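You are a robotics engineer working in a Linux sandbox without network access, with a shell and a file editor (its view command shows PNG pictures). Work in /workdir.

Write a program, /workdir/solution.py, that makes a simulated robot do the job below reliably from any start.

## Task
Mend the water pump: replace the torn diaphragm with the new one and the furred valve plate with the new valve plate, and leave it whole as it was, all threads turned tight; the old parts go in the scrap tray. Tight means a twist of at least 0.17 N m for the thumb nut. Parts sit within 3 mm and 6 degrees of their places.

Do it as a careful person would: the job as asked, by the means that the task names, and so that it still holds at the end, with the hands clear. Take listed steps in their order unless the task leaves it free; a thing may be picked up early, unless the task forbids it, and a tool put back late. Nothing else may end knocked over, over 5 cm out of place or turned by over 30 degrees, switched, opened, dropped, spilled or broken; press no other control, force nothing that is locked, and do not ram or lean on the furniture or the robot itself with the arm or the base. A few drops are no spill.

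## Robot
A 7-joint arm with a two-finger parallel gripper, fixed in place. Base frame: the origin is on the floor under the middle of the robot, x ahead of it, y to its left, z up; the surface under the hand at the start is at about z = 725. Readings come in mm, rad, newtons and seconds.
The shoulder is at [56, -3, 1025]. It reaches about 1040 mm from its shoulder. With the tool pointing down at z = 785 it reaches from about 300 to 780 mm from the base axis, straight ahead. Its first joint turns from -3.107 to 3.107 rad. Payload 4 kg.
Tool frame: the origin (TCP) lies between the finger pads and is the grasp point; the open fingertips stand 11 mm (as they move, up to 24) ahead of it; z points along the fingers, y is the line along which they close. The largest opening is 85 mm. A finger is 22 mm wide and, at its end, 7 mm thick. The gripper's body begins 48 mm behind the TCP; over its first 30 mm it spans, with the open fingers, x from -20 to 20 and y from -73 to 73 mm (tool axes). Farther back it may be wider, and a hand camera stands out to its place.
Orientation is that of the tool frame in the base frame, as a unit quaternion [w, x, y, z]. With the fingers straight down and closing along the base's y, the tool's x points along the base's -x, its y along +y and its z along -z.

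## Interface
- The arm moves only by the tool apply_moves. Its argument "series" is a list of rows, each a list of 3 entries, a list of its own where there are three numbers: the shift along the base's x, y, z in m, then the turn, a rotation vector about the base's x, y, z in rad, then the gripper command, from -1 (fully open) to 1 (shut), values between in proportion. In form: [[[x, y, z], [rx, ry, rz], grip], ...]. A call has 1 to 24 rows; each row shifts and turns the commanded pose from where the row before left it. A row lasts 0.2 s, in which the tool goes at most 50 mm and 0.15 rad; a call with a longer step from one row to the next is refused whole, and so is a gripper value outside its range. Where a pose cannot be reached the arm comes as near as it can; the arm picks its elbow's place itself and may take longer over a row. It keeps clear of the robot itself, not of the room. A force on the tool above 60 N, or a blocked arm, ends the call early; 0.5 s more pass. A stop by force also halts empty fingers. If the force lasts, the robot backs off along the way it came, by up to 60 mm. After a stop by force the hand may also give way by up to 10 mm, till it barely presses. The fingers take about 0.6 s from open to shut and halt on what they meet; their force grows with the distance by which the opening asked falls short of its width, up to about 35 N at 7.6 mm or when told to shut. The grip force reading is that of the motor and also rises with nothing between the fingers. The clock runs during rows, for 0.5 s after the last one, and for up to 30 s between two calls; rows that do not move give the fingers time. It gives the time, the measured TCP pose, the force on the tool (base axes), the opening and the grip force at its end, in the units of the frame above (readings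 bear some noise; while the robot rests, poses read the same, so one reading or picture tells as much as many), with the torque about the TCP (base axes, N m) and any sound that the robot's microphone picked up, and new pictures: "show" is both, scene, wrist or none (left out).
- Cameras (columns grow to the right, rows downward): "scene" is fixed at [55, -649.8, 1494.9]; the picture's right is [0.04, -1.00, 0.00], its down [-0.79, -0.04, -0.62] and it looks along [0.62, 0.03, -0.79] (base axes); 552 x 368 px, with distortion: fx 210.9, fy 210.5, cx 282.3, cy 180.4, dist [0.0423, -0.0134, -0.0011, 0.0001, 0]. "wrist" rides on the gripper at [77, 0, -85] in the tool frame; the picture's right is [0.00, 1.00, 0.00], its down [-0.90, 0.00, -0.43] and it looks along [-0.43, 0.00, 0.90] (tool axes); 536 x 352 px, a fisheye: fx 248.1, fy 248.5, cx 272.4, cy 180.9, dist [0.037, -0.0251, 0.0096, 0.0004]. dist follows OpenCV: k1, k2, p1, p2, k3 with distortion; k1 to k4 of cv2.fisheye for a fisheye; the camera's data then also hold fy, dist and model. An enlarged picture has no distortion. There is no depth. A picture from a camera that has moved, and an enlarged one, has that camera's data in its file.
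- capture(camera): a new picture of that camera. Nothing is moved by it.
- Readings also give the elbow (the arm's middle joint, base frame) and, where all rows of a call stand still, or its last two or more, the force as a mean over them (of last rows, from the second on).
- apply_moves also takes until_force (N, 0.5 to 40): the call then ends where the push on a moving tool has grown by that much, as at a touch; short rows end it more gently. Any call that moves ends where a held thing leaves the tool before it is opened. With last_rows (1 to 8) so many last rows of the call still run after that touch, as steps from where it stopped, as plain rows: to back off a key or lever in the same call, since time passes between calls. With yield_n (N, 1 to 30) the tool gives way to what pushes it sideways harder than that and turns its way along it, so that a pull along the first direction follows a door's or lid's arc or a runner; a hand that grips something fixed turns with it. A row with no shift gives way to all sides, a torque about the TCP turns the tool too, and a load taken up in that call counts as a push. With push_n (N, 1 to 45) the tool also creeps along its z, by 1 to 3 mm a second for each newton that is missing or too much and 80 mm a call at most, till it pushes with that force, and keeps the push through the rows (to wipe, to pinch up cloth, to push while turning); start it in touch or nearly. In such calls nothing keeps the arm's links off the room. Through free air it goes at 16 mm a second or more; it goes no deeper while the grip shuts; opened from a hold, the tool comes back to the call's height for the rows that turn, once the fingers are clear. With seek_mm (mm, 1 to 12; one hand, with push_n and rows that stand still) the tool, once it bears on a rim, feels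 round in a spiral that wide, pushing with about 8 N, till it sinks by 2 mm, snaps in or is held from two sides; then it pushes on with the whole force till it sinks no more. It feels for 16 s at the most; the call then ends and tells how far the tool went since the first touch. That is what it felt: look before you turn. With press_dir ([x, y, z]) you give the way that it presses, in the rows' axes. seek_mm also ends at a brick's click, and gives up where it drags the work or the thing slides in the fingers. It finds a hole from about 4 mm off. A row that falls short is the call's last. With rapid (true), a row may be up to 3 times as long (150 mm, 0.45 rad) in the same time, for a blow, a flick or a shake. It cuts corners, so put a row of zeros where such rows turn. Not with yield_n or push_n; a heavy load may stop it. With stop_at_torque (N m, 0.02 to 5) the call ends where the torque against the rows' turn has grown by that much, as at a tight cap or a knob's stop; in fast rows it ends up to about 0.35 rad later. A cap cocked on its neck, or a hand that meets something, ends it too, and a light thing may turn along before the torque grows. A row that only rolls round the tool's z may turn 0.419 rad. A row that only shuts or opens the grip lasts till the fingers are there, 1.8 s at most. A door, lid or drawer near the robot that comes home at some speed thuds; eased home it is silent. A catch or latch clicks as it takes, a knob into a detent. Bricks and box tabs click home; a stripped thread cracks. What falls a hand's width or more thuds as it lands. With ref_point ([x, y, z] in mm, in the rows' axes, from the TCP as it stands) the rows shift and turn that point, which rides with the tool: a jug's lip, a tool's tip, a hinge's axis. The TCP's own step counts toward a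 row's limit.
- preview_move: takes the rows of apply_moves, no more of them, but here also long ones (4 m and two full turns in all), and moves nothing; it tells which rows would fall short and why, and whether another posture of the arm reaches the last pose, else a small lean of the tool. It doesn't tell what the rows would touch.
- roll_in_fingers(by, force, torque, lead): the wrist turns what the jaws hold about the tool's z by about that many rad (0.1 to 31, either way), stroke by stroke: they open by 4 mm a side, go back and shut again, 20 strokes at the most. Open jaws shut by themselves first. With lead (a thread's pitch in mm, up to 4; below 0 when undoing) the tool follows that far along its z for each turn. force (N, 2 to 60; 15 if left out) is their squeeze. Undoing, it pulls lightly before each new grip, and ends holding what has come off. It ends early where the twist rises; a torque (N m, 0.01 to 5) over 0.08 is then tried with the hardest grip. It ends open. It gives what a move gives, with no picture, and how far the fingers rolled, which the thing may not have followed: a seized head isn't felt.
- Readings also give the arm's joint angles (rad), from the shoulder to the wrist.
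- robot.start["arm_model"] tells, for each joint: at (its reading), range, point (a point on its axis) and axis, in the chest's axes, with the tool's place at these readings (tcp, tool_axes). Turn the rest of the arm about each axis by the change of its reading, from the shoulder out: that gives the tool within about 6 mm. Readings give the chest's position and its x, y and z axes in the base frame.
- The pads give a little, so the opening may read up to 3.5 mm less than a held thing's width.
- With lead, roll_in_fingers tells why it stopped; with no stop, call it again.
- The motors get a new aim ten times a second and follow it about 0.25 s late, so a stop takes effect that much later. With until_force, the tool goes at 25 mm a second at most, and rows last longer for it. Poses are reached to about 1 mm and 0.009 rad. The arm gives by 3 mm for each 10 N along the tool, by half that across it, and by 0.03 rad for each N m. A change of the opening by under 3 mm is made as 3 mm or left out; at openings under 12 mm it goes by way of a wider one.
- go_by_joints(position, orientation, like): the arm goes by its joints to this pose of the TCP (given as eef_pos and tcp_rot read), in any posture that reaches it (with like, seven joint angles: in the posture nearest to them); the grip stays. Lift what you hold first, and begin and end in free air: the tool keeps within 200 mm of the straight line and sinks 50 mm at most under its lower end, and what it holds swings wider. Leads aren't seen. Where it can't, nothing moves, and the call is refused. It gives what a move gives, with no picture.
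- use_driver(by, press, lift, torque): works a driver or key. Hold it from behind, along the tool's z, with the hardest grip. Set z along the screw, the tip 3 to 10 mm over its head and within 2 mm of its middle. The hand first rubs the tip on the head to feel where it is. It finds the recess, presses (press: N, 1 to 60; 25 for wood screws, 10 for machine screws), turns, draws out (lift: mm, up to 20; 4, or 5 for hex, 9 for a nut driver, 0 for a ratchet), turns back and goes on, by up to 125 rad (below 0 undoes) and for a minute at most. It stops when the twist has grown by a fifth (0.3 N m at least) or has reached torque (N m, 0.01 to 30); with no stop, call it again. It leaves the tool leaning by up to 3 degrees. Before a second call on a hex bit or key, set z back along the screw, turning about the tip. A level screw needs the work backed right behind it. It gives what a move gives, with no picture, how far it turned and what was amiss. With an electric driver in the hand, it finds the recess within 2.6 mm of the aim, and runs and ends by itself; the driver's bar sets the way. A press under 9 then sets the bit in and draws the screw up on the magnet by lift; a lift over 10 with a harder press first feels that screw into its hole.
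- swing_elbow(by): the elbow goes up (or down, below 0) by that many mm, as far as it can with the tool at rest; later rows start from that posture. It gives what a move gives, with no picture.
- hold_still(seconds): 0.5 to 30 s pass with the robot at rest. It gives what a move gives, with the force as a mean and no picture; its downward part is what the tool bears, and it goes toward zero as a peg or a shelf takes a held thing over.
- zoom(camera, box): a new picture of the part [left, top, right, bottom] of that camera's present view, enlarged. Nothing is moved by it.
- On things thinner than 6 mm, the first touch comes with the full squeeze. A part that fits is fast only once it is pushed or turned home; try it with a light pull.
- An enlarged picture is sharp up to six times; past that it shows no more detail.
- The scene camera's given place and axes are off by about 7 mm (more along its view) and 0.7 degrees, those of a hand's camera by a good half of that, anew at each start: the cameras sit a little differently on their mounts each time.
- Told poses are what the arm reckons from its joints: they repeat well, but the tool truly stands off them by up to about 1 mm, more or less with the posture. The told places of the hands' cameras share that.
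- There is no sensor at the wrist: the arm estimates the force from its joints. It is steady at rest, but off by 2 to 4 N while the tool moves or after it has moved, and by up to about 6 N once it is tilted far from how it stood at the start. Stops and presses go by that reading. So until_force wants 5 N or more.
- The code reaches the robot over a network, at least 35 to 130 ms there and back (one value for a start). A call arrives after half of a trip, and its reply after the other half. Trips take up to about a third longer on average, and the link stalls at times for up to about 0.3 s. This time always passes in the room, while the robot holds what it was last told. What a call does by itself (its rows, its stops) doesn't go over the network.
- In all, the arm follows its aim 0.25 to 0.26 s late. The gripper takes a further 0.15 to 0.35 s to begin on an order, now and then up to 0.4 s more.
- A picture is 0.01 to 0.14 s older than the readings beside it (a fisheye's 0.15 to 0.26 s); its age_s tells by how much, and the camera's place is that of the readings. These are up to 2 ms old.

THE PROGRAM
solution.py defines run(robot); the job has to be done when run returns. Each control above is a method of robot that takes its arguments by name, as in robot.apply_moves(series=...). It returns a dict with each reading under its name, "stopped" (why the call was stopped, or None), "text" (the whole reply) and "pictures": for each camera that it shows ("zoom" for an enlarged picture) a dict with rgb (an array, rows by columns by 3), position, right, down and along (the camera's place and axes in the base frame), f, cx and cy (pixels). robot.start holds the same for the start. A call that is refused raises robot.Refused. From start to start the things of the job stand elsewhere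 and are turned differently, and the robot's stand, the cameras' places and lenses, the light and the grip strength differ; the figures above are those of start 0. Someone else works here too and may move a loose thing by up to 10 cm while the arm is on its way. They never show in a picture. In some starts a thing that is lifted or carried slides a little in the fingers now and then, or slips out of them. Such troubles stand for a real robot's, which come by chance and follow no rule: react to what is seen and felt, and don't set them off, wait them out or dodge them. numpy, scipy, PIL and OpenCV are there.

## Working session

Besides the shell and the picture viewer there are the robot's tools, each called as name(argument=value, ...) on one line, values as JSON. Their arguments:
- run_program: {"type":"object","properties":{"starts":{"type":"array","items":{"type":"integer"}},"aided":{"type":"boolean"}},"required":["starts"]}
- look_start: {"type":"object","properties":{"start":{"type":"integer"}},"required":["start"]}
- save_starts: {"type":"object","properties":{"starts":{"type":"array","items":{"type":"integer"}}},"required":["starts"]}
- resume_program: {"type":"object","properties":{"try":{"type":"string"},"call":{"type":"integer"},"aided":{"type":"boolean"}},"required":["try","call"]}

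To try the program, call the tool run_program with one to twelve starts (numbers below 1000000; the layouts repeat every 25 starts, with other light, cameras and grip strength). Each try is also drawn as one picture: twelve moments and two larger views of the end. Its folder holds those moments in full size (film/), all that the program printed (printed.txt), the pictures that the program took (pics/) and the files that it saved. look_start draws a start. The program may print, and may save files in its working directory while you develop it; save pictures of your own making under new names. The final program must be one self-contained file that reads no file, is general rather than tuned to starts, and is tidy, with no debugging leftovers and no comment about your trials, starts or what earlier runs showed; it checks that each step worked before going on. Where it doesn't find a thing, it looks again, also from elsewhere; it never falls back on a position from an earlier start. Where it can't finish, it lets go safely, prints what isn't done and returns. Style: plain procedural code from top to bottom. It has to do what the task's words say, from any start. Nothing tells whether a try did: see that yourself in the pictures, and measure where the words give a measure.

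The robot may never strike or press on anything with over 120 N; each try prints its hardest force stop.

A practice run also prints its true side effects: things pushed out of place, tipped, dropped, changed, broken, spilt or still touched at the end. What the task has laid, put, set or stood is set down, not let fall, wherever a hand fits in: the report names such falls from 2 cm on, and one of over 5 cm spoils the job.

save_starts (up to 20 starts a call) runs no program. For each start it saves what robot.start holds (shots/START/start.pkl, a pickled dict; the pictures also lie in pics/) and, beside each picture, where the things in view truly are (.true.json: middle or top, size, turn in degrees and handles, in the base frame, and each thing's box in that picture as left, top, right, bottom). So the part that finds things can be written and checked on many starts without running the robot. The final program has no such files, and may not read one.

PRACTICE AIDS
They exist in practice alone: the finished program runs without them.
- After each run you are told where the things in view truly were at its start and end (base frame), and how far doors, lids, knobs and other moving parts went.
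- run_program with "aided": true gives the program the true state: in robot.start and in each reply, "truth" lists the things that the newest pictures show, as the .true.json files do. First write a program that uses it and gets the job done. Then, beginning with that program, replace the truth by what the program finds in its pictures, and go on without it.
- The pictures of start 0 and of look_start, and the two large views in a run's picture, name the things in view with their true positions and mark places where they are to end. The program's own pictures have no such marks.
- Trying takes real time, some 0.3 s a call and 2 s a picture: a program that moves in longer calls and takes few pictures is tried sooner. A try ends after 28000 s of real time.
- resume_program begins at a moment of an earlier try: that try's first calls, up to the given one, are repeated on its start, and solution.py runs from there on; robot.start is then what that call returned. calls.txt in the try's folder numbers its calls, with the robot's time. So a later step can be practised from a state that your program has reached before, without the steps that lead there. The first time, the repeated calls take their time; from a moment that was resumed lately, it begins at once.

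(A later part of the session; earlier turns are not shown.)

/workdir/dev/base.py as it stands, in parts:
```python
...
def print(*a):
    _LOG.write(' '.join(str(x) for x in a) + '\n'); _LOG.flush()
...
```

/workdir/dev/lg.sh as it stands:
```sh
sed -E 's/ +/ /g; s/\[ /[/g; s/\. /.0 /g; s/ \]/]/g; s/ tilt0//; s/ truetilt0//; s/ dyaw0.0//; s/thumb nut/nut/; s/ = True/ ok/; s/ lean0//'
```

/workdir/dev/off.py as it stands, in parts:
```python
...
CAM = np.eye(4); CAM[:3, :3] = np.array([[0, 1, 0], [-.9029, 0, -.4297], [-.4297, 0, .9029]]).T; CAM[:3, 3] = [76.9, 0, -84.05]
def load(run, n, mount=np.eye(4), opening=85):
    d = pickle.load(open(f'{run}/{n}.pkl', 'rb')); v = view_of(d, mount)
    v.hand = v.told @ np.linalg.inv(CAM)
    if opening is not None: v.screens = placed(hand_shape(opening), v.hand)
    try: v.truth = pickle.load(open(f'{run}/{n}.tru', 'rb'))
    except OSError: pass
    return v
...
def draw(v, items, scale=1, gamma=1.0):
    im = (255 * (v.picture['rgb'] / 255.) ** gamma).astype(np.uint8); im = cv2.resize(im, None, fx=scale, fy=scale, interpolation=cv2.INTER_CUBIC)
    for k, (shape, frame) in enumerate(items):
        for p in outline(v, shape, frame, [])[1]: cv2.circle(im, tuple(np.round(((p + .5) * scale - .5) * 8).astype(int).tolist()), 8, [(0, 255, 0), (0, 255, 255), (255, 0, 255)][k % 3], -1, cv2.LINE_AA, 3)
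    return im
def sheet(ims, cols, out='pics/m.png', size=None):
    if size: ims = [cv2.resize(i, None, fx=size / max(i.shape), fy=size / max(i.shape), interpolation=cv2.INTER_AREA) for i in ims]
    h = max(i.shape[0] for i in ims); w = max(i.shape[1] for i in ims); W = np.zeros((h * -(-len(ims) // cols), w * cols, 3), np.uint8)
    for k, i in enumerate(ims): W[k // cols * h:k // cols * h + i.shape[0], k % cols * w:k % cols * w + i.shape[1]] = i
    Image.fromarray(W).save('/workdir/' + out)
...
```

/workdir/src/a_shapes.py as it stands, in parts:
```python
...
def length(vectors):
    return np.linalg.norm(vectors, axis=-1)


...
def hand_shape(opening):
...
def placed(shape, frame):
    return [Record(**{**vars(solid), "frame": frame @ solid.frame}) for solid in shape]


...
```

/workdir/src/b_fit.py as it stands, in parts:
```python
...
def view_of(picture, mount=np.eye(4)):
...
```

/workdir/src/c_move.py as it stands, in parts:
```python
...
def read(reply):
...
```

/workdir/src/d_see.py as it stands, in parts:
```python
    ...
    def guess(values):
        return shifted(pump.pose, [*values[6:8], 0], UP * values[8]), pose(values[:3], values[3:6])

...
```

```bash
cd /workdir; tail -n 75 runs/012_start51/log.txt | sh dev/lg.sh | cut -c1-190 | head -60
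```

```text
 652 #240 > scrap torn diaphragm 82.00
 657 #243 - refresh pump ok at[364.6 -533.8 788.8] err[0.6 0.2 0.8] dyaw-0.1 q0.74@243 
 657 #243 > move torn diaphragm 
 657 #243 - plan torn diaphragm = lean 10>10 roll 0.3>0.1 goal[164.6 -758.1 730.1] 
 657 #243 > pick torn diaphragm 
 657 #243 - plan torn diaphragm = lean 10>10 roll 0.3>0.1 goal[164.6 -758.1 730.1] 
 660 #245 - refresh torn diaphragm ok at[364.8 -533.3 812.0] err[0.8 0.7 0.0] dyaw-0.0 q0.89@245 
 660 #245 - plan torn diaphragm = lean 10>10 roll 0.3>0.1 goal[164.6 -758.1 730.1] 
 670 #253 - take_hold torn diaphragm ok at[364.8 -533.3 812.0] err[-0.2 0.7 0.0] dyaw-0.0 hand[364.4 -533.3 829.0] lean11 j7=0.38 w=55.7 q0.60@253 q0.68@253 
 673 #254 - lift torn diaphragm ok at[363.6 -533.1 858.7] err[-0.4 0.9 0.7] dyaw-0.0 hand[363.5 -533.1 875.5] lean11 j7=0.37 w=55.7 
 673 #254 < pick torn diaphragm ok at[363.6 -533.1 858.7] err[-0.4 0.9 0.7] dyaw-0.0 12s
 673 #254 > bring torn diaphragm 
 673 #254 - plan torn diaphragm = lean 11>11 roll 0.3>0.1 goal[164.6 -758.1 730.1] 
 678 #257 - refresh scrap tray ok at[152.5 -746.3 740.2] err[0.5 -0.3 11.2] dyaw0.1 truetiltNone q0.72@257 
 678 #258 - check_hold torn diaphragm ok at[164.0 -757.8 771.9] err[-0.0 1.2 -0.1] q0.73@258 
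 678 #258 - plan torn diaphragm = lean 11>11 roll 0.1>0.1 goal[164.5 -758.3 730.2] 
 684 #260 - lower torn diaphragm 24 ok at[164.0 -759.0 734.2] err[-0.0 1.0 0.2] hand[163.9 -759.0 751.1] lean11 j7=0.21 w=55.7 6s
 684 #260 < bring torn diaphragm ok at[164.0 -759.0 734.2] err[-0.0 1.0 0.2] 12s
 686 #263 - refresh torn diaphragm ok at[164.4 -759.2 734.4] err[0.4 0.8 0.4] dyaw0.2 q0.85@263 
 686 #263 - sits torn diaphragm ok at[164.4 -759.2 734.4] err[0.4 0.8 0.4] dyaw0.2 q0.86@263 q0.85@263 
 686 #263 < move torn diaphragm = at[164.4 -759.2 734.4] err[0.4 0.8 0.4] dyaw0.2 27s
 686 #263 < scrap torn diaphragm 82.00 = at[164.4 -759.2 734.4] err[0.4 0.8 0.4] dyaw0.2 31s
 686 #263 > move new diaphragm 
 686 #263 - plan new diaphragm = lean 0>0 roll 0.8>0.3 goal[364.6 -533.7 807.8] 
 686 #263 > pick new diaphragm 
 686 #263 - plan new diaphragm = lean 0>0 roll 0.8>0.3 goal[364.6 -533.7 807.8] 
 690 #266 - refresh new diaphragm ok at[252.5 -616.0 730.3] err[0.5 -0.0 0.3] dyaw0.4 q0.94@266 
 690 #266 - plan new diaphragm = lean 0>0 roll 0.8>0.3 goal[364.6 -533.7 807.8] 
 694 #270 - take_hold new diaphragm ok at[252.5 -616.0 730.3] err[-0.5 -0.0 0.3] dyaw0.4 hand[252.8 -615.9 746.0] j7=0.85 w=55.7 q0.66@270 q0.78@270 
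 696 #271 - lift new diaphragm ok at[251.6 -615.2 738.7] err[-0.4 0.8 0.7] dyaw0.2 hand[252.5 -615.6 754.5] j7=0.85 w=55.7 
 696 #271 < pick new diaphragm ok at[251.6 -615.2 738.7] err[-0.4 0.8 0.7] dyaw0.2 11s
 696 #271 > bring new diaphragm 
 696 #271 - plan new diaphragm = lean 0>0 roll 0.8>0.3 goal[364.6 -533.7 807.8] 
 700 #274 - refresh pump ok at[364.5 -533.9 788.5] err[0.5 0.1 0.5] dyaw0.1 q0.62@274 
 700 #275 - check_hold new diaphragm ok at[364.3 -532.7 844.3] tilt1 err[-0.7 0.3 0.3] dyaw-0.4 truetilt1 q0.74@275 
 700 #275 - plan new diaphragm = lean 1>0 roll 0.3>0.3 goal[364.5 -533.9 807.5] 
 711 #283 - lower new diaphragm 18.00 = False at[364.5 -533.8 844.5] err[-0.5 0.2 -0.5] dyaw0.1 truetilt6 hand[365.2 -534.5 860.4] j7=0.33 w=58.0 10s
 711 #283 - plan new diaphragm = lean 0>0 roll 0.3>0.3 goal[364.5 -533.9 807.5] 
 714 #286 - refresh pump ok at[364.6 -533.6 788.5] err[0.6 0.4 0.5] q0.62@286 
 714 #287 - check_hold new diaphragm ok at[366.1 -535.6 847.4] tilt5 err[1.1 -0.6 2.4] dyaw0.3 truetilt7 q0.90@287 
 714 #287 - plan new diaphragm = NONE 
 714 #287 - plan new diaphragm = NONE 
 714 #287 < bring new diaphragm = False at[366.1 -535.6 847.4] tilt5 err[1.1 -0.6 2.4] dyaw0.3 truetilt7 21s
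 714 #287 > set_aside new diaphragm
 714 #287 > bring new diaphragm 
 714 #287 - plan new diaphragm = NONE 
 714 #287 < bring new diaphragm = False at[366.1 -535.6 847.4] tilt5 err[1.1 -0.6 2.4] dyaw0.3 truetilt7 
 714 #287 > bring new diaphragm 
 714 #287 - plan new diaphragm = NONE 
 714 #287 < bring new diaphragm = False at[366.1 -535.6 847.4] tilt5 err[1.1 -0.6 2.4] dyaw0.3 truetilt7 
 714 #287 > bring new diaphragm 
 714 #287 - plan new diaphragm = NONE 
 714 #287 < bring new diaphragm = False at[366.1 -535.6 847.4] tilt5 err[1.1 -0.6 2.4] dyaw0.3 truetilt7 
 714 #287 > bring new diaphragm 
 714 #287 - plan new diaphragm = NONE 
 714 #287 < bring new diaphragm = False at[366.1 -535.6 847.4] tilt5 err[1.1 -0.6 2.4] dyaw0.3 truetilt7 
 714 #287 < set_aside RAISED Stuck('the new diaphragm could not be put down') hand[365.6 -535.0 860.4] lean1 j7=0.32 w=58.0
 714 #287 < move RAISED Stuck('the new diaphragm could not be put down') hand[365.6 -535.0 860.4] lean1 j7=0.32 w=58.0
 714 #287 > withdraw
 714 #287 > set_aside new diaphragm
```

```bash
cd /workdir && for s in 53 58; do echo == $s; n=$(grep -n '> put_on' runs/012_start$s/log.txt | tail -1 | cut -d: -f1); tail -n +$n runs/012_start$s/log.txt | sh dev/lg.sh | cut -c1-190 | head -28; done
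```

```text
== 53
 960 #385 > put_on nut 1
 960 #385 - plan nut = lean 0>0 roll -0.1>-0.1 goal[435.8 -505.2 846.5] 
 960 #385 > pick nut 
 960 #385 - plan nut = lean 0>0 roll -0.1>-0.1 goal[435.8 -505.2 846.5] 
 967 #388 - refresh nut = False at[405.8 -289.4 737.4] err[-85.2 4.6 0.4] q0.08@388 
 967 #388 > find nut [405.8 -289.4 737.4] False
 971 #392 - fits_at nut [327.8 -355.9 737.4] False = [fit0.37] 
 971 #393 - fits_at nut [295.3 -360.9 737.4] False = [fit0.76] 
 971 #394 - fits_at nut [475.3 -505.9 737.4] False = [fit0.00] 
 971 #395 - fits_at nut [482.8 -533.4 737.4] False = [fit0.00] 
 971 #396 - fits_at nut [392.8 -618.4 737.4] False = [fit0.26] 
 971 #397 - fits_at nut [362.8 -623.4 737.4] False = [fit0.19] 
 971 #398 - fits_at nut [332.8 -628.4 737.4] False = [fit0.18] 
 971 #399 - fits_at nut [302.8 -630.9 737.4] False = [fit0.24] 
 971 #400 - fits_at nut [275.3 -638.4 737.4] False = [fit0.15] 
 971 #401 - fits_at nut [327.8 -355.9 737.4] True = [fit0.37 fit0.30 fit0.72 fit0.47] 
 971 #401 < find nut [405.8 -289.4 737.4] False = at[323.4 -359.1 733.4] tilt75 err[0.4 -1.1 -2.6] truetilt75 9s
 971 #401 < pick nut = False at[323.4 -359.1 733.4] tilt75 err[0.4 -1.1 -2.6] truetilt75 14s
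 971 #401 - plan nut = NONE 
 971 #401 - plan nut = lean 25>50 roll -2.6>-0.0 goal[260.3 -435.9 724.9] 
 971 #401 - plan nut = lean 10>1 roll 1.5>0.1 goal[260.3 -435.9 732.7] 
 971 #401 > pick nut 
 971 #401 - plan nut = lean 25>50 roll -2.6>-0.0 goal[260.3 -435.9 724.9] 
 981 #403 - refresh nut ok at[324.0 -357.7 734.7] tilt75 err[1.0 0.3 -1.3] truetilt75 q0.66@403 
 981 #403 - plan nut = lean 26>50 roll -2.3>-0.0 goal[260.3 -435.9 724.9] 
 991 #412 - take_hold nut ok at[324.0 -357.7 734.7] tilt75 err[1.0 0.3 -1.3] truetilt75 hand[344.4 -347.9 753.6] lean25 j7=-1.64 w=24.5 q0.71@412 q0.73@412 
 992 #413 - lift nut ok at[324.0 -358.4 742.2] tilt82 err[1.0 -0.4 -1.8] truetilt75 hand[344.3 -347.9 762.3] lean25 j7=-1.64 w=24.5 
 992 #413 < pick nut ok at[324.0 -358.4 742.2] tilt82 err[1.0 -0.4 -1.8] truetilt75 12s
== 58
 1108 #446 > put_on nut 2
 1108 #446 - plan nut = lean 0>0 roll -0.1>-0.1 goal[369.9 -427.1 847.0] 
 1108 #446 > pick nut 
 1108 #446 - plan nut = lean 0>0 roll -0.1>-0.1 goal[369.9 -427.1 847.0] 
 1114 #448 - refresh nut = False at[290.6 -606.2 738.1] err[22.6 87.8 2.1] truetilt75 q0.09@448 
 1114 #448 > find nut [290.6 -606.2 738.1] False
 1118 #452 - fits_at nut [266.1 -690.7 738.1] False = [fit0.31] 
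 1118 #453 - fits_at nut [193.6 -533.2 738.1] False = [fit0.18] 
 1118 #454 - fits_at nut [173.6 -513.2 738.1] False = [fit0.18] 
 1118 #455 - fits_at nut [131.1 -590.7 738.1] False = [fit0.16] 
 1118 #456 - fits_at nut [148.6 -498.2 738.1] False = [fit0.19] 
 1118 #457 - fits_at nut [111.1 -570.7 738.1] False = [fit0.09] 
 1118 #458 - fits_at nut [158.6 -583.2 738.1] False = [fit0.26] 
 1118 #459 - fits_at nut [96.1 -545.7 738.1] False = [fit0.24] 
 1118 #460 - fits_at nut [181.1 -560.7 738.1] False = [fit0.21] 
 1118 #461 - fits_at nut [266.1 -690.7 738.1] True = [fit0.46 fit0.34 fit0.64 fit0.43] 
 1118 #461 < find nut [290.6 -606.2 738.1] False = at[267.2 -696.4 734.0] tilt75 err[0.2 -2.4 -2.0] truetilt75 14s
 1118 #461 < pick nut = False at[267.2 -696.4 734.0] tilt75 err[0.2 -2.4 -2.0] truetilt75 19s
 1118 #461 - plan nut = NONE 
 1118 #461 - plan nut = lean 25>50 roll 0.1>0.0 goal[461.1 -310.7 725.6] 
 1118 #461 - plan nut = lean 1>15 roll 0.0>0.1 goal[461.1 -310.7 733.4] 
 1118 #461 > pick nut 
 1118 #461 - plan nut = lean 25>50 roll 0.1>0.0 goal[461.1 -310.7 725.6] 
 1125 #463 - refresh nut ok at[267.0 -694.0 736.] tilt75 err[0.0 -0.0 0.] truetilt75 q0.62@463 
 1125 #463 - plan nut = lean 26>50 roll -0.2>0.0 goal[461.1 -310.7 725.6] 
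 1125 #463 < pick nut = False at[267.0 -694.0 736.] tilt75 err[0.0 -0.0 0.] truetilt75 
 1125 #463 - plan nut = NONE 
 1125 #463 - plan nut = lean 26>50 roll -0.2>0.0 goal[461.1 -310.7 725.6] 
```

```bash
cd /workdir; for s in 53 58; do echo == $s; n=$(grep -n '> put_on' runs/012_start$s/log.txt | tail -1 | cut -d: -f1); tail -n +$((n+28)) runs/012_start$s/log.txt | sh dev/lg.sh | cut -c1-190 | head -18; done; echo; grep -c . runs/012_start*/log.txt | tr '\n' ' '; for s in runs/012_start*; do echo == $s; grep -E '!|= False|RAISED' $s/log.txt | grep -v -E 'bring|set_aside' | sh dev/lg.sh | cut -c1-170 | head -14; done
```

```text
== 53
 992 #413 > set_aside nut 0.00
 992 #413 > bring nut 
 992 #413 - plan nut = NONE 
 992 #413 < bring nut = False at[324.0 -358.4 742.2] tilt82 err[1.0 -0.4 -1.8] truetilt75 
 992 #413 > bring nut 
 992 #413 - plan nut = NONE 
 992 #413 < bring nut = False at[324.0 -358.4 742.2] tilt82 err[1.0 -0.4 -1.8] truetilt75 
 992 #413 > bring nut 
 992 #413 - plan nut = NONE 
 992 #413 < bring nut = False at[324.0 -358.4 742.2] tilt82 err[1.0 -0.4 -1.8] truetilt75 
 992 #413 > bring nut 
 992 #413 - plan nut = NONE 
 992 #413 < bring nut = False at[324.0 -358.4 742.2] tilt82 err[1.0 -0.4 -1.8] truetilt75 
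 992 #413 < set_aside RAISED Stuck('the nut could not be put down') hand[344.3 -347.9 762.3] lean25 j7=-1.64 w=24.5
 992 #413 < put_on RAISED Stuck('the nut could not be put down') hand[344.3 -347.9 762.3] lean25 j7=-1.64 w=24.5
 992 #413 > withdraw
 992 #413 > set_aside nut
 992 #413 > bring nut 
== 58
 1125 #463 - plan nut = lean 7>15 roll -0.0>-0.1 goal[461.1 -310.7 733.4] 
 1125 #463 > pick nut 
 1125 #463 - plan nut = lean 26>50 roll -0.2>0.0 goal[461.1 -310.7 725.6] 
 1129 #466 - refresh nut ok at[266.4 -694.1 735.0] tilt75 err[-0.6 -0.1 -1.0] truetilt75 q0.58@466 
 1129 #466 - plan nut = lean 26>50 roll -0.2>0.0 goal[461.1 -310.7 725.6] 
 1138 #474 - take_hold nut ok at[266.4 -694.1 735.0] tilt75 err[-0.6 0.9 -1.0] truetilt75 hand[260.2 -671.9 754.2] lean26 j7=0.85 w=24.3 q0.60@474 q0.60@474 
 1139 #475 - lift nut ok at[266.7 -694.1 741.2] tilt80 err[-0.3 -0.1 -2.8] truetilt75 hand[260.3 -671.6 762.2] lean26 j7=0.84 w=24.3 
 1139 #475 < pick nut ok at[266.7 -694.1 741.2] tilt80 err[-0.3 -0.1 -2.8] truetilt75 13s
 1139 #475 > set_aside nut 0.00
 1139 #475 > bring nut 
 1139 #475 - plan nut = lean 26>55 roll -0.1>-0.0 goal[461.1 -310.7 725.6] 
 1148 #479 - check_hold nut ok at[459.4 -310.2 752.6] tilt3 err[0.4 -1.2 0.6] truetilt5 q0.70@479 
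 1148 #479 - plan nut = NONE 
 1148 #479 - plan nut = NONE 
 1148 #479 < bring nut = False at[459.4 -310.2 752.6] tilt3 err[0.4 -1.2 0.6] truetilt5 13s
 1148 #479 > bring nut 
 1148 #479 - plan nut = NONE 
 1148 #479 < bring nut = False at[459.4 -310.2 752.6] tilt3 err[0.4 -1.2 0.6] truetilt5 

runs/012_start50/log.txt:297 runs/012_start51/log.txt:199 runs/012_start52/log.txt:297 runs/012_start53/log.txt:288 runs/012_start54/log.txt:305 runs/012_start55/log.txt:315 runs/012_start56/log.txt:353 runs/012_start57/log.txt:297 runs/012_start58/log.txt:322 runs/012_start59/log.txt:297 runs/012_start60/log.txt:303 runs/012_start61/log.txt:297 == runs/012_start50
== runs/012_start51
 711 #283 - lower new diaphragm 18.00 = False at[364.5 -533.8 844.5] err[-0.5 0.2 -0.5] dyaw0.1 truetilt6 hand[365.2 -534.5 860.4] j7=0.33 w=58.0 10s
 714 #287 < move RAISED Stuck('the new diaphragm could not be put down') hand[365.6 -535.0 860.4] lean1 j7=0.32 w=58.0
== runs/012_start52
== runs/012_start53
 967 #388 - refresh nut = False at[405.8 -289.4 737.4] err[-85.2 4.6 0.4] q0.08@388 
 971 #401 < pick nut = False at[323.4 -359.1 733.4] tilt75 err[0.4 -1.1 -2.6] truetilt75 14s
 992 #413 < put_on RAISED Stuck('the nut could not be put down') hand[344.3 -347.9 762.3] lean25 j7=-1.64 w=24.5
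== runs/012_start54
 695 #284 - refresh new valve plate = False at[247.6 -693.4 730.5] err[-66.4 -46.4 -0.5] dyaw0.6 q0.06@284 
 700 #288 < pick new valve plate = False at[314.2 -647.2 730.6] err[0.2 -0.2 -0.4] dyaw-0.4 7s
== runs/012_start55
== runs/012_start56
 1110 #437 !STOP stopped in row 5: the held thing left the tool; the commanded pose is now the measured one [1.9, 1.3, -1.3]
 1110 #437 !SOUND heard thud
 1136 #456 < pick nut = False at[393.1 -361.8 737.7] tilt74 err[3.1 -0.8 1.7] truetilt75 
 1357 #549 - lower nut 5.00 = False at[252.4 -533.6 878.3] err[0.4 0.4 -0.7] truetilt2 hand[252.3 -534.4 902.7] lean1 j7=0.35 w=24.5 22s
== runs/012_start57
== runs/012_start58
 1114 #448 - refresh nut = False at[290.6 -606.2 738.1] err[22.6 87.8 2.1] truetilt75 q0.09@448 
 1118 #461 < pick nut = False at[267.2 -696.4 734.0] tilt75 err[0.2 -2.4 -2.0] truetilt75 19s
 1125 #463 < pick nut = False at[267.0 -694.0 736.] tilt75 err[0.0 -0.0 0.] truetilt75 
 1148 #479 < put_on RAISED Stuck('the nut could not be put down') hand[456.0 -295.5 779.3] lean55 j7=2.17 w=24.3
== runs/012_start59
== runs/012_start60
 779 #352 - lower nut 5.00 = False at[363.3 -350.9 878.5] err[-0.7 0.1 0.5] truetilt2 hand[364.0 -351.4 902.1] lean1 j7=0.08 w=24.8 11s
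 909 #388 - bears_twist = False 0.367 [(852.0, 151.0)] 30s
== runs/012_start61
```

```bash
cd /workdir && grep -h -E 'bears_twist|< tighten' runs/012_start5[0246]/log.txt | sh dev/lg.sh | sed -E 's/< tighten.*STROKES/S/' | cut -c1-260; grep -h 'bears_twist' runs/012_start*/log.txt | awk '{print $6,$7}' | tr '\n' ';'; grep -h -E '< unscrew' runs/012_start5[02]/log.txt | sed -E 's/< unscrew.*STROKES/U/' | cut -c1-260
```

```text
 912 #366 - bears_twist ok 0.244 [(852.0, 33.0)] 29s
 912 #366 S -2.8(858,-109) -4.8(857,-21) -4.8(857,67) -4.7(856,159) -4.7(855,-110) -4.8(854,-22) -4.7(854,69) -4.7(853,159) -4.5(852,33) -0.9(852,33) 226s
 1072 #410 - bears_twist ok 0.017 [(852.0, -122.0)] 40s
 1072 #410 S -3.2(858,73) -5.1(857,142) -5.2(856,-156) -5.2(856,-93) -5.2(855,-30) -5.2(854,29) -5.2(853,91) -5.2(852,-121) -1.7(852,-121) -0.3(852,-122) 232s
 1234 #458 - bears_twist ok 0.244 [(852.0, -131.0)] 53s
 1234 #458 S -3.1(858,75) -5.1(857,147) -5.1(856,-146) -5.1(856,-79) -5.1(855,-14) -5.1(854,54) -5.1(853,119) -5.1(852,-131) -2.1(852,-131) -0.4(852,-131) 337s
 1393 #504 - bears_twist ok 0.035 [(852.0, 30.0)] 55s
 1393 #504 S -3.1(858,-129) -5.7(857,-96) -4.7(856,-5) -4.8(856,83) -4.8(855,169) -4.8(854,-108) -4.8(853,-22) -4.8(853,62) -3.0(852,30) -1.0(852,30) 359s
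 954 #387 - bears_twist ok 0.0 [(852.0, 119.0)] 28s
 954 #387 S -2.6(858,-14) -4.4(857,97) -4.3(857,-152) -4.4(856,-44) -4.4(855,67) -4.3(855,179) -4.4(854,-72) -4.4(853,37) -4.4(853,148) -2.8(852,120) -1.1(852,120) 223s
 1127 #439 - bears_twist ok 0.0 [(852.0, -51.0)] 42s
 1127 #439 S -3.3(858,136) -5.7(857,169) -4.6(856,-96) -4.7(856,-6) -4.7(855,85) -4.7(854,179) -4.7(853,-92) -4.7(853,0) -3.4(852,-51) -0.9(852,-51) 255s
 1292 #493 - bears_twist ok 0.035 [(852.0, -116.0)] 52s
 1292 #493 S -3.2(858,78) -5.7(857,111) -4.5(856,-146) -4.6(856,-52) -4.6(855,41) -4.6(854,137) -4.6(853,-125) -4.6(853,-27) -3.9(852,-117) -1.0(852,-117) 332s
 1456 #538 - bears_twist ok 0.0 [(852.0, 171.0)] 59s
 1456 #538 S -3.4(858,-5) -5.7(857,28) -4.3(856,140) -4.4(856,-114) -4.4(855,-5) -4.5(854,98) -4.5(854,-158) -4.5(853,-56) -4.5(852,171) -1.3(852,171) 368s
 898 #374 - bears_twist ok 0.0 [(852.0, 70.0)] 30s
 898 #374 S -2.5(858,-55) -4.2(857,66) -4.2(857,-174) -4.2(856,-55) -4.2(855,65) -4.3(855,-176) -4.3(854,-57) -4.3(853,59) -4.2(853,177) -3.5(852,70) -1.5(852,70) 220s
 1051 #418 - bears_twist ok 0.017 [(852.0, -133.0)] 39s
 1051 #418 S -3.2(858,62) -5.7(857,94) -4.4(856,-156) -4.6(856,-61) -4.6(855,36) -4.6(854,135) -4.5(853,-124) -4.5(853,-25) -4.2(852,-134) -1.1(852,-134) 230s
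 1204 #469 - bears_twist ok 0.0 [(852.0, 176.0)] 52s
 1204 #469 S -3.4(858,3) -5.7(857,35) -4.3(856,151) -4.4(856,-103) -4.5(855,0) -4.5(854,104) -4.5(854,-152) -4.5(853,-50) -4.4(852,177) -1.2(852,176) 306s
 1360 #514 - bears_twist ok 0.017 [(852.0, 122.0)] 56s
 1360 #514 S -3.3(858,-45) -5.7(857,-11) -4.2(856,110) -4.3(856,-138) -4.4(855,-30) -4.4(854,80) -4.4(854,-172) -4.3(853,-59) -4.3(852,122) -1.9(852,122) -0.3(852,122) 355s
 926 #376 - bears_twist ok 0.0 [(852.0, 153.0)] 27s
 926 #376 S -2.8(858,12) -4.5(857,119) -4.4(857,-136) -4.4(856,-27) -4.4(855,83) -4.4(855,-173) -4.4(854,-64) -4.4(853,42) -4.4(852,158) -2.6(852,154) -0.8(852,153) 220s
 1089 #420 - bears_twist ok 0.0 [(852.0, 68.0)] 36s
 1089 #420 S -3.3(858,-106) -5.7(857,-72) -4.7(856,19) -4.8(856,107) -4.8(855,-163) -4.8(854,-73) -4.8(853,18) -4.8(853,107) -2.9(852,68) -1.0(852,68) 235s
 1328 #524 - bears_twist ok 0.017 [(852.0, -180.0)] 53s
 1328 #524 S -3.3(858,13) -5.7(857,44) -4.6(856,140) -4.7(856,-125) -4.7(855,-33) -4.6(854,61) -4.7(853,149) -4.6(853,-118) -3.5(852,-180) -0.9(852,180) 353s
 1495 #584 - bears_twist ok 0.017 [(852.0, -144.0)] 48s
 1495 #584 S -3.2(858,53) -5.7(857,84) -4.4(856,-170) -4.5(856,-66) -4.5(855,36) -4.6(854,135) -4.6(853,-126) -4.5(853,-28) -4.2(852,-144) -1.2(852,-144) 339s
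True 0.244;True 0.017;True 0.244;True 0.035;True 0.0;True 0.0;True 0.035;True 0.0;True 0.035;True 0.0;True 0.017;True 0.0;True 0.017;True 0.035;True 0.035;True 0.017;True 0.017;True 0.0;True 0.0;True 0.017;True 0.017;True 0.017;True 0.035;True 0.035;True 0.017;True 0.0;True 0.017;True 0.017;True 0.017;True 0.017;True 0.017;False 0.367;True 0.017;True 0.035;True 0.017;True 0.017;True 0.017;True 0.017;True 0.035;True 0.017;   176 #70   U 5.5(853,171) 4.7(854,79) 4.7(855,-13) 4.7(856,-104) 4.7(856,165) 4.7(857,74) 4.8(858,-14) 4.7(858,-105) 4.7(859,166)  212s
   318 #110  U 5.6(853,-178) 5.2(854,115) 5.2(855,52) 5.2(856,-10) 5.2(857,-73) 5.2(857,-137) 5.2(858,159) 5.2(859,95) 1.6(859,-178)  169s
   455 #150  U 5.6(853,-175) 5.1(854,118) 5.2(855,54) 5.1(856,-10) 5.2(857,-73) 5.1(857,-138) 5.2(858,159) 5.1(859,92) 1.7(859,-171)  149s
   582 #185  U 5.5(853,175) 4.8(854,89) 4.8(855,5) 4.8(856,-82) 4.8(856,-170) 4.8(857,100) 4.8(858,12) 4.8(858,-79) 4.4(859,170)  178s
   180 #69   U 5.5(853,179) 4.4(854,68) 4.4(855,-41) 4.4(855,-150) 4.4(856,101) 4.4(857,-9) 4.4(857,-120) 4.4(858,131) 4.4(859,21) 2.9(858,-173)  202s
   316 #105  U 5.6(853,175) 4.6(854,81) 4.7(855,-6) 4.7(856,-97) 4.7(856,174) 4.7(857,84) 4.7(858,-6) 4.7(859,-97) 4.7(858,172) 0.3(859,-173)  182s
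   453 #144  U 5.5(853,172) 4.6(854,78) 4.6(855,-21) 4.6(856,-117) 4.6(856,145) 4.6(857,51) 4.6(858,-43) 4.6(858,-140) 4.6(859,125) 1.0(859,-180)  146s
   591 #190  U 5.4(853,173) 4.4(854,67) 4.5(855,-39) 4.5(855,-141) 4.4(856,111) 4.4(857,6) 4.5(858,-100) 4.4(858,155) 4.4(859,49) 2.4(859,-177)  174s
```

```bash
cd /workdir && sed -n '274,286p' runs/012_start51/calls.txt | cut -c1-260; head -3 runs/012_start51/calls.txt | cut -c1-200; n=$(grep -n '!STOP' runs/012_start56/log.txt | head -1 | cut -d: -f1); tail -n +$((n-4)) runs/012_start56/log.txt | grep -v ' plan ' | sh dev/lg.sh | cut -c1-175 | head -52; grep -B4 -A8 'lower thumb nut 5.00 = False' runs/012_start{56,60}/log.txt -h | grep -v ' plan ' | sh dev/lg.sh | cut -c1-175
```

```text
274 699.8 s zoom
275 700.1 s zoom
276 701.0 s apply_moves
277 701.8 s apply_moves
278 702.5 s apply_moves
279 703.3 s apply_moves
280 705.7 s apply_moves
281 707.3 s apply_moves
282 709.4 s apply_moves
283 711.0 s apply_moves
284 712.0 s apply_moves
285 713.5 s apply_moves
286 713.6 s zoom
1 0.1 s capture
2 0.3 s zoom
3 7.3 s apply_moves
 1108 #436 - lift nut ok at[371.0 -350.2 746.4] err[-0.0 -0.2 0.4] hand[370.9 -350.2 770.2] j7=0.58 w=24.0 
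 1108 #436 < pick nut ok at[371.0 -350.2 746.4] err[-0.0 -0.2 0.4] 13s
 1108 #436 > bring nut 
 1110 #437 !STOP stopped in row 5: the held thing left the tool; the commanded pose is now the measured one [1.9, 1.3, -1.3]
 1110 #437 !SOUND heard thud
 1110 #437 < bring RAISED Slipped() hand[371.0 -351.3 902.3] j7=0.42 w=0.0
 1110 #437 > find nut [371.1 -351.4 878.5]
 1113 #441 - fits_at nut [388.5 -361.4 738.0] True = [fit0.35 fit0.27 fit0.53 fit0.49] 
 1113 #442 - fits_at nut [278.5 -586.4 738.0] True = [fit0.00 fit0.00 fit0.00 fit0.00 fit0.31 fit0.23 fit0.44 fit0.31 fit0.28 fit0.37 fit0.45 fit0.32] 
 1113 #443 - fits_at nut [271.0 -613.9 738.0] True = [fit0.00 fit0.00 fit0.00 fit0.00 fit0.29 fit0.32 fit0.42 fit0.33 fit0.34 fit0.31 fit0.31 fit0.46] 
 1113 #444 - fits_at nut [113.5 -548.9 738.0] True = [fit0.63 fit0.33 fit0.47 fit0.43] 
 1113 #445 - fits_at nut [588.5 -163.9 738.0] True = [fit0.24 fit0.30 fit0.24 fit0.36] 
 1113 #446 - fits_at nut [298.5 -606.4 738.0] True = [fit0.00 fit0.00 fit0.00 fit0.00 fit0.62 fit0.20 fit0.41 fit0.42 fit0.46 fit0.23 fit0.42 fit0.37] 
 1113 #447 - fits_at nut [578.5 -53.9 738.0] True = [fit0.27 fit0.30 fit0.29 fit0.35] 
 1113 #448 - fits_at nut [648.5 -223.9 738.0] True = [fit0.15 fit0.12 fit0.27 fit0.29] 
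 1113 #449 - fits_at nut [621.0 -196.4 738.0] True = [fit0.18 fit0.21 fit0.20 fit0.46] 
 1128 #453 - fits_at nut [388.5 -368.9 738.0] True = [fit0.32 fit0.35 fit0.67 fit0.40] 
 1128 #453 < find nut [371.1 -351.4 878.5] = at[389.8 -362.2 736.9] tilt72 err[-0.2 -1.2 0.9] truetilt75 30s
 1128 #453 > pick nut 
 1136 #456 - refresh nut ok at[393.1 -361.8 737.7] tilt74 err[3.1 -0.8 1.7] truetilt75 q0.85@456 
 1136 #456 < pick nut = False at[393.1 -361.8 737.7] tilt74 err[3.1 -0.8 1.7] truetilt75 
 1136 #456 > pick nut 
 1140 #459 - refresh nut ok at[394.0 -361.6 737.9] tilt74 err[4.0 -0.6 1.9] truetilt75 q0.86@459 
 1149 #468 - take_hold nut ok at[394.0 -361.6 737.9] tilt74 err[4.0 -0.6 1.9] truetilt75 hand[415.5 -363.9 751.8] lean29 j7=0.82 w=24.0 q0.78@468 q0.77@468 
 1151 #469 - lift nut ok at[392.4 -361.6 745.0] tilt74 err[2.4 -0.6 1.0] truetilt75 hand[415.4 -364.0 760.0] lean29 j7=0.82 w=24.0 
 1151 #469 < pick nut ok at[392.4 -361.6 745.0] tilt74 err[2.4 -0.6 1.0] truetilt75 13s
 1151 #469 > set_aside nut 0.00
 1151 #469 > bring nut 
 1157 #472 - check_hold nut ok at[427.2 -414.0 750.4] tilt2 err[1.2 -0.0 0.4] truetilt1 q0.85@472 
 1164 #479 - lower nut 4 ok at[426.4 -414.1 738.4] err[0.4 -0.1 0.4] truetilt1 hand[433.1 -409.0 766.3] lean47 j7=-1.53 w=24.0 9s
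 1164 #479 < bring nut ok at[426.4 -414.1 738.4] err[0.4 -0.1 0.4] truetilt1 22s
 1167 #481 < set_aside nut 0.00 = at[426.4 -414.1 738.4] err[1.4 0.9 1.4] 24s
 1167 #481 > pick nut 
 1171 #483 - refresh nut ok at[425.7 -414.8 737.9] err[0.7 0.2 0.9] q0.78@483 
 1176 #488 - take_hold nut ok at[425.7 -414.8 737.9] err[-0.3 0.2 -0.1] hand[425.9 -414.6 762.0] j7=0.32 w=24.8 q0.78@488 q0.76@488 
 1178 #489 - lift nut ok at[426.0 -414.2 746.0] err[0.0 -0.2 -0.0] hand[426.2 -414.5 770.2] j7=0.31 w=24.8 
 1178 #489 < pick nut ok at[426.0 -414.2 746.0] err[0.0 -0.2 -0.0] 9s
 1178 #489 > bring nut 
 1181 #492 - refresh pump ok at[293.6 -533.2 788.5] err[-0.4 -0.2 0.5] dyaw0.3 q0.60@492 
 1181 #493 - check_hold nut ok at[336.2 -533.9 877.8] tilt1 err[0.2 0.1 -0.2] q0.82@493 
 1188 #498 - lower nut 5.00 ok at[335.9 -533.3 858.0] err[-1.1 0.7 -0.0] hand[336.4 -534.3 882.7] lean1 j7=0.42 w=24.5 11s
 1188 #498 < bring nut ok at[335.9 -533.3 858.0] err[-1.1 0.7 -0.0] 18s
 1188 #498 > tighten nut 2
 1328 #524 - bears_twist ok 0.017 [(852.0, -180.0)] 53s
 1328 #524 < tighten nut 2 = at[336.0 -533.9 853.0] err[-1.0 0.1 1.0] STROKES -3.3(858,13) -5.7(857,44) -4.6(856,140) -4.7(856,-125) -4.7(855,-33) -4.6(854,61) -4.7(853,149) -
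 1330 #527 - refresh pump ok at[293.9 -533.1 788.4] err[-0.1 -0.1 0.4] dyaw0.2 q0.71@527 
 1330 #527 - is_down nut ok at[336.3 -533.7 852.9] err[-0.7 0.3 0.9] q0.71@527 q0.65@527 
 1330 #527 < put_on nut 2 = at[336.3 -533.7 852.9] err[-0.7 0.3 0.9] 471s
 1330 #527 > put_on nut 3
 1330 #527 > pick nut 
 1335 #529 - refresh nut ok at[114.7 -546.4 737.8] err[0.7 -0.4 0.8] q0.81@529 
 1344 #538 - take_hold nut ok at[114.7 -546.4 737.8] err[0.7 -0.4 -0.2] hand[114.6 -546.2 761.6] j7=0.50 w=24.5 q0.77@538 q0.76@538 
```

```bash
cd /workdir && cat dev/off.py dev/mont.py; python3 dev/mont.py /tmp/m.png 3 520 runs/012_start51/pics/{270,275,287}_zoom.png runs/012_start53/pics/412_zoom.png runs/012_start58/pics/{474,479}_zoom.png
```

```text
import sys, glob, pickle, time, os
import numpy as np
np.set_printoptions(precision=2, suppress=True, linewidth=200)
exec(''.join(open(f).read() for f in sorted(glob.glob('/workdir/src/*.py'))))
from PIL import Image
U = np.array([1, -1, 0]) / 2**.5; V = np.array([1, 1, 0]) / 2**.5
CAM = np.eye(4); CAM[:3, :3] = np.array([[0, 1, 0], [-.9029, 0, -.4297], [-.4297, 0, .9029]]).T; CAM[:3, 3] = [76.9, 0, -84.05]
def load(run, n, mount=np.eye(4), opening=85):
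    d = pickle.load(open(f'{run}/{n}.pkl', 'rb')); v = view_of(d, mount)
    v.hand = v.told @ np.linalg.inv(CAM)
    if opening is not None: v.screens = placed(hand_shape(opening), v.hand)
    try: v.truth = pickle.load(open(f'{run}/{n}.tru', 'rb'))
    except OSError: pass
    return v
def pumppose(run):
    P = np.array([t for t in pickle.load(open(f'{run}/cal0.tru', 'rb')) if t['name'] == 'pump head'][0]['centre'])
    return pose(U * round(P @ U / 5) * 5 + V * round(P @ V / 5) * 5 + UP * 725, UP * np.radians(-135))
WHOLE = MOTOR_SHAPE + placed(HEAD_SHAPE, pose(UP * 82)) + sum([placed(NUT_SHAPE, pose([*(c * 30), 115])) for c in CORNERS], [])
def draw(v, items, scale=1, gamma=1.0):
    im = (255 * (v.picture['rgb'] / 255.) ** gamma).astype(np.uint8); im = cv2.resize(im, None, fx=scale, fy=scale, interpolation=cv2.INTER_CUBIC)
    for k, (shape, frame) in enumerate(items):
        for p in outline(v, shape, frame, [])[1]: cv2.circle(im, tuple(np.round(((p + .5) * scale - .5) * 8).astype(int).tolist()), 8, [(0, 255, 0), (0, 255, 255), (255, 0, 255)][k % 3], -1, cv2.LINE_AA, 3)
    return im
def sheet(ims, cols, out='pics/m.png', size=None):
    if size: ims = [cv2.resize(i, None, fx=size / max(i.shape), fy=size / max(i.shape), interpolation=cv2.INTER_AREA) for i in ims]
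    h = max(i.shape[0] for i in ims); w = max(i.shape[1] for i in ims); W = np.zeros((h * -(-len(ims) // cols), w * cols, 3), np.uint8)
    for k, i in enumerate(ims): W[k // cols * h:k // cols * h + i.shape[0], k % cols * w:k % cols * w + i.shape[1]] = i
    Image.fromarray(W).save('/workdir/' + out)
def err(a, b): return np.r_[a[:3, 3] - b[:3, 3], np.degrees(turn_between(b, a))]
RUNS = sorted(glob.glob('/workdir/runs/00[78]*'))
import sys
from PIL import Image
out, cols, size = sys.argv[1], int(sys.argv[2]), int(sys.argv[3])
fs = sys.argv[4:]
ims = [Image.open(f).convert('RGB') for f in fs]
ims = [im.resize((int(im.width*size/max(im.size)), int(im.height*size/max(im.size))), Image.LANCZOS) for im in ims]
h = max(im.height for im in ims)
W = Image.new('RGB', (size*cols, h*((len(fs)+cols-1)//cols)))
for i, im in enumerate(ims): W.paste(im, ((i%cols)*size, (i//cols)*h))
W.save(out)Traceback (most recent call last):
  File "/workdir/dev/mont.py", line 5, in <module>
    ims = [Image.open(f).convert('RGB') for f in fs]
           ~~~~~~~~~~^^^
    fp = builtins.open(filename, "rb")
FileNotFoundError: [Errno 2] No such file or directory: 'runs/012_start51/pics/270_zoom.png'
```

View /tmp/m.png

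```text
The path /tmp/m.png does not exist. Please provide a valid path.
```

```bash
cd /workdir; ls runs/012_start51/pics | grep png | tr '\n' ' '; echo; ls runs/012_start58/pics | grep png | tr '\n' ' '; du -sh runs/012_start58 runs; df -h . | tail -1
```

```text
000_scene.png 000_wrist.png 001_scene.png 002_zoom.png 005_wrist.png 006_zoom.png 018_zoom.png 023_zoom.png 026_zoom.png 031_zoom.png 035_zoom.png 039_wrist.png 041_wrist.png 043_wrist.png 044_zoom.png 047_wrist.png 048_zoom.png 050_wrist.png 051_zoom.png 054_zoom.png 095_zoom.png 099_zoom.png 107_zoom.png 111_zoom.png 141_zoom.png 144_zoom.png 149_zoom.png 153_zoom.png 181_zoom.png 185_zoom.png 191_zoom.png 194_zoom.png 228_zoom.png 231_zoom.png 237_zoom.png 241_zoom.png 246_zoom.png 250_zoom.png 260_zoom.png 263_zoom.png 266_zoom.png 271_zoom.png 275_zoom.png 276_zoom.png 284_zoom.png 288_zoom.png 290_zoom.png 298_zoom.png 302_zoom.png 303_zoom.png 308_zoom.png 311_zoom.png 316_zoom.png 320_zoom.png 321_zoom.png 332_zoom.png 333_zoom.png 
000_scene.png 000_wrist.png 001_scene.png 002_zoom.png 005_wrist.png 006_zoom.png 018_zoom.png 023_zoom.png 027_zoom.png 032_zoom.png 035_zoom.png 039_wrist.png 042_wrist.png 044_wrist.png 045_zoom.png 047_wrist.png 051_wrist.png 052_zoom.png 053_zoom.png 056_wrist.png 057_zoom.png 060_zoom.png 100_zoom.png 103_zoom.png 109_zoom.png 112_zoom.png 148_zoom.png 151_zoom.png 161_zoom.png 165_zoom.png 200_zoom.png 203_zoom.png 213_zoom.png 217_zoom.png 253_zoom.png 256_zoom.png 262_zoom.png 265_zoom.png 275_zoom.png 279_zoom.png 285_zoom.png 288_zoom.png 290_zoom.png 299_zoom.png 303_zoom.png 304_zoom.png 310_zoom.png 313_zoom.png 315_zoom.png 322_zoom.png 327_zoom.png 328_zoom.png 334_zoom.png 337_zoom.png 341_zoom.png 345_zoom.png 346_zoom.png 356_zoom.png 358_zoom.png 366_zoom.png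 370_zoom.png 371_zoom.png 376_zoom.png 379_zoom.png 383_zoom.png 387_zoom.png 388_zoom.png 394_zoom.png 396_zoom.png 404_zoom.png 409_zoom.png 410_zoom.png 447_zoom.png 451_zoom.png 456_zoom.png 460_zoom.png 461_zoom.png 501_zoom.png 504_zoom.png 507_wrist.png 508_zoom.png 509_zoom.png 510_zoom.png 511_zoom.png 512_zoom.png 513_zoom.png 514_zoom.png 515_zoom.png 516_zoom.png 517_zoom.png 519_zoom.png 522_zoom.png 530_zoom.png 535_zoom.png 40M	runs/012_start58
1.3G	runs
/dev/vda        252G  2.7G   79G   4% /
```

```bash
cd /workdir && cat >> dev/off.py <<'EOF'
import json
def picfile(run, call):
    calls = [int(l.split()[0]) for l in open(f'{run}/calls.txt') if l.split()[-1] in ('zoom', 'capture')]
    fs = sorted((f for f in glob.glob(f'{run}/pics/*.png') if '/000_' not in f), key=lambda f: int(os.path.basename(f).split('_')[0]))
    return fs[calls.index(call)]
def picture(run, call):
    f = picfile(run, call); d = json.load(open(f[:-3] + 'json')); d['rgb'] = np.array(Image.open(f).convert('RGB')); return d
def fits(run):
    out = []
    with open(f'{run}/fits.pkl', 'rb') as f:
        while True:
            try: c, frame, opening, shape, guess, args, kw, r, truth = pickle.load(f)
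            except EOFError: return out
            out.append(Record(call=c, frame=frame, opening=opening, shape=shape, guess=guess[0], args=args, kw=kw, fit=r, truth=truth, run=run))
def fitview(x):
    v = view_of(picture(x.run, x.call)); v.hand = v.told @ np.linalg.inv(CAM); v.frame = x.frame
    v.screens = hand_shape(x.opening) if length(x.frame[:3, 3]) < 200 else placed(hand_shape(x.opening), v.hand); return v
def show(items, cols=3, size=480, gamma=0.8):
    ims = []
    for run, call in items:
        run = f'/workdir/runs/{run}'; xs = [x for x in fits(run) if x.call == call]
        if not xs: ims.append(picture(run, call)['rgb']); continue
        xs2 = sorted([x for x in xs if x.fit.share], key=lambda x: -x.fit.merit)[:1]
        ims.append(draw(fitview(xs[0]), [(x.shape, x.fit.pose) for x in xs2], gamma=gamma))
    sheet(ims, cols, size=size)
EOF
cat > /tmp/a.py <<'EOF'
exec(open('/workdir/dev/off.py').read())
show([('012_start51',270),('012_start51',275),('012_start51',287),('012_start53',412),('012_start58',474),('012_start58',479)])
EOF
python3 /tmp/a.py
```

```text
(no output)
```

View /workdir/pics/m.png

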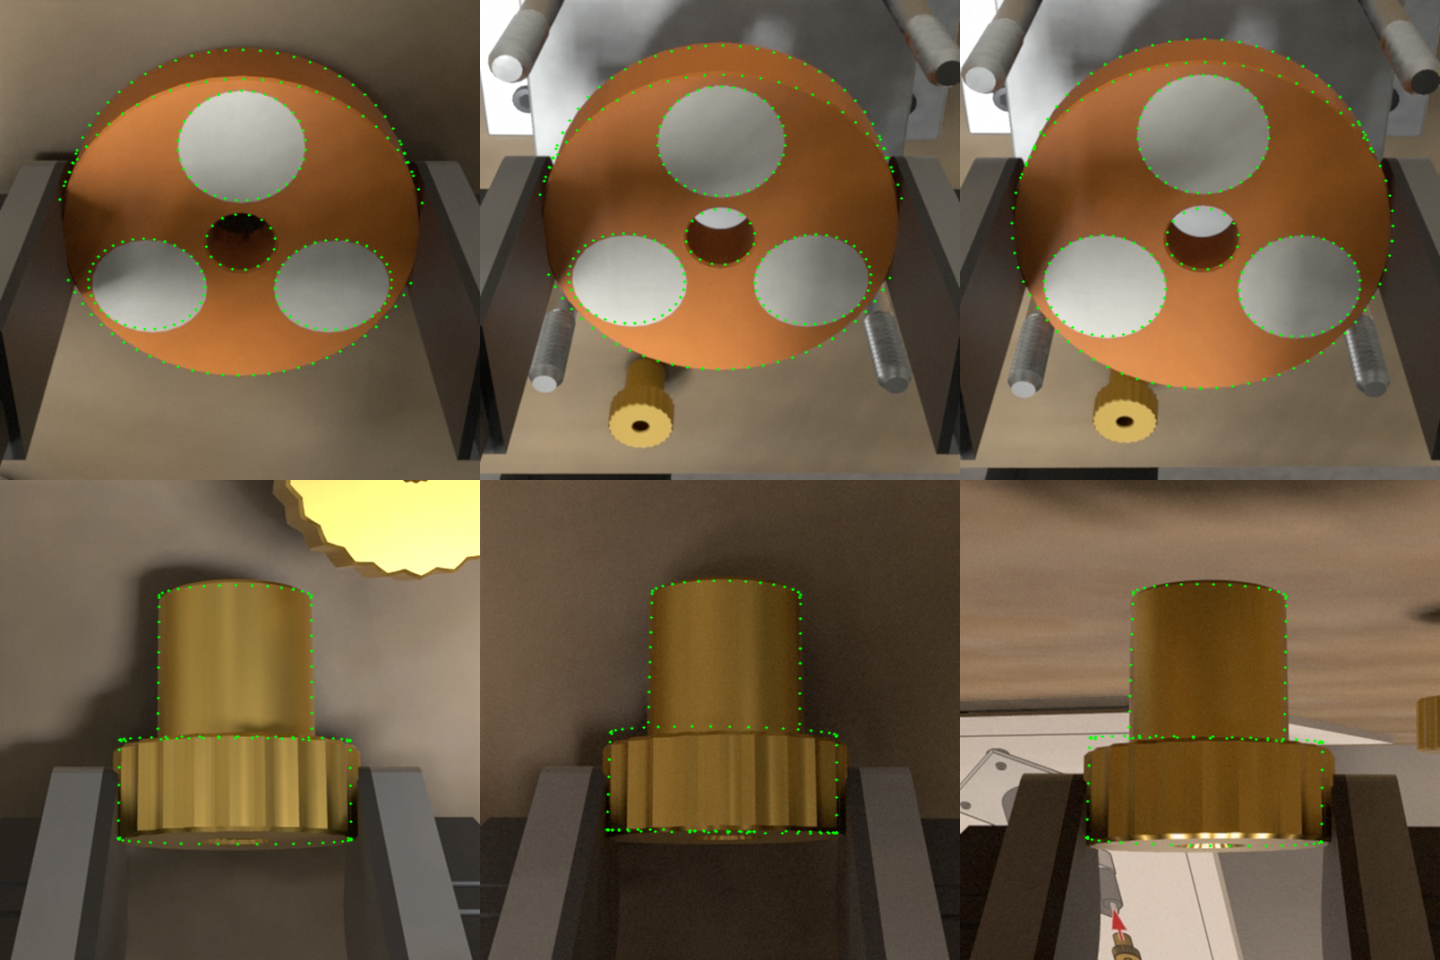

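```bash
cd /workdir && cat > dev/stat.py <<'EOF'
import re, sys, glob, collections, numpy as np
S = collections.defaultdict(list); E = collections.defaultdict(list)
for f in sorted(glob.glob(f'/workdir/runs/{sys.argv[1]}*/log.txt')):
    for l in open(f):
        m = re.search(r'- (\w+) ([a-z ]*)', l)
        if not m or 'False' in l.split('=')[1][:8] or m[1] in ('fits_at', 'plan', 'lift'): continue
        k = m[1] + ' ' + m[2].strip(); q = [float(x) for x in re.findall(r'q(\d\.\d+)@', l)]
        if q: S[k].append(min(q) if m[1] != 'spot_pump' else max(q))
        e = re.search(r'err\[([^\]]*)\] dyaw(\S+)', l)
        if e: v = [float(x) for x in e[1].split()]; E[k].append([np.hypot(*v[:2]), abs(v[2]), abs(float(e[2]))])
for k in sorted(set(S) | set(E)):
    print(k, len(S[k]) or len(E[k]), 'q %.2f/%.2f' % (min(S[k]), np.median(S[k])) if S[k] else '', 'err %.1f %.1f %.1f' % tuple(np.max(E[k], 0)) if E[k] else '')
EOF
python3 dev/stat.py 012; python3 dev/mont.py pics/m.png 4 330 runs/012_start5{0,3,4,8}/map.png
```

```text
calibrate  12 q 0.66/0.69 err 1.6 0.8 0.4
check_hold furred valve plate 12 q 0.65/0.76 err 1.7 1.4 0.8
check_hold new diaphragm 13 q 0.67/0.74 err 1.5 2.4 1.1
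check_hold new valve plate 12 q 0.84/0.88 err 1.6 1.7 0.8
check_hold pump head 23 q 0.50/0.57 err 1.5 2.0 0.3
check_hold thumb nut 91 q 0.63/0.75 err 1.7 1.7 0.0
check_hold torn diaphragm 12 q 0.59/0.70 err 1.8 2.6 2.1
is_down thumb nut 39 q 0.46/0.60 err 1.5 1.5 0.0
lower furred valve plate 12  err 1.9 1.4 0.7
lower new diaphragm 11  err 1.4 1.0 0.8
lower new valve plate 12  err 1.4 1.5 0.8
lower pump head 23  err 1.5 2.0 0.9
lower thumb nut 88  err 1.9 2.1 0.0
lower torn diaphragm 12  err 2.0 2.4 2.4
refresh furred valve plate 24 q 0.65/0.77 err 1.7 1.0 0.5
refresh new diaphragm 23 q 0.83/0.91 err 1.7 1.0 0.8
refresh new valve plate 23 q 0.84/0.93 err 2.2 1.5 0.9
refresh pump 220 q 0.46/0.66 err 2.1 1.7 0.9
refresh pump head 46 q 0.58/0.66 err 1.6 1.6 0.5
refresh scrap tray 24 q 0.43/0.64 err 3.4 11.4 0.9
refresh thumb nut 93 q 0.55/0.71 err 4.0 1.9 0.0
refresh torn diaphragm 24 q 0.71/0.86 err 2.3 1.3 0.7
sits furred valve plate 12 q 0.65/0.74 err 1.7 1.0 0.5
sits new diaphragm 11 q 0.62/0.72 err 1.2 1.0 0.4
sits new valve plate 11 q 0.68/0.73 err 1.7 1.1 0.9
sits pump head 23 q 0.58/0.64 err 1.5 1.6 0.5
sits thumb nut 48 q 0.58/0.71 err 1.6 1.2 0.0
sits torn diaphragm 12 q 0.71/0.82 err 2.3 1.2 0.7
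spot_pump scene 12 q 0.48/0.70 
spot_pump wrist 12 q 0.70/0.74 
take_hold furred valve plate 12 q 0.57/0.71 err 1.5 0.9 0.4
take_hold new diaphragm 12 q 0.55/0.62 err 1.8 0.7 1.0
take_hold new valve plate 12 q 0.89/0.92 err 3.0 1.5 0.6
take_hold pump head 23 q 0.49/0.55 err 1.8 1.5 0.4
take_hold thumb nut 91 q 0.55/0.72 err 4.0 1.9 0.0
take_hold torn diaphragm 12 q 0.44/0.56 err 1.3 1.3 1.0
```

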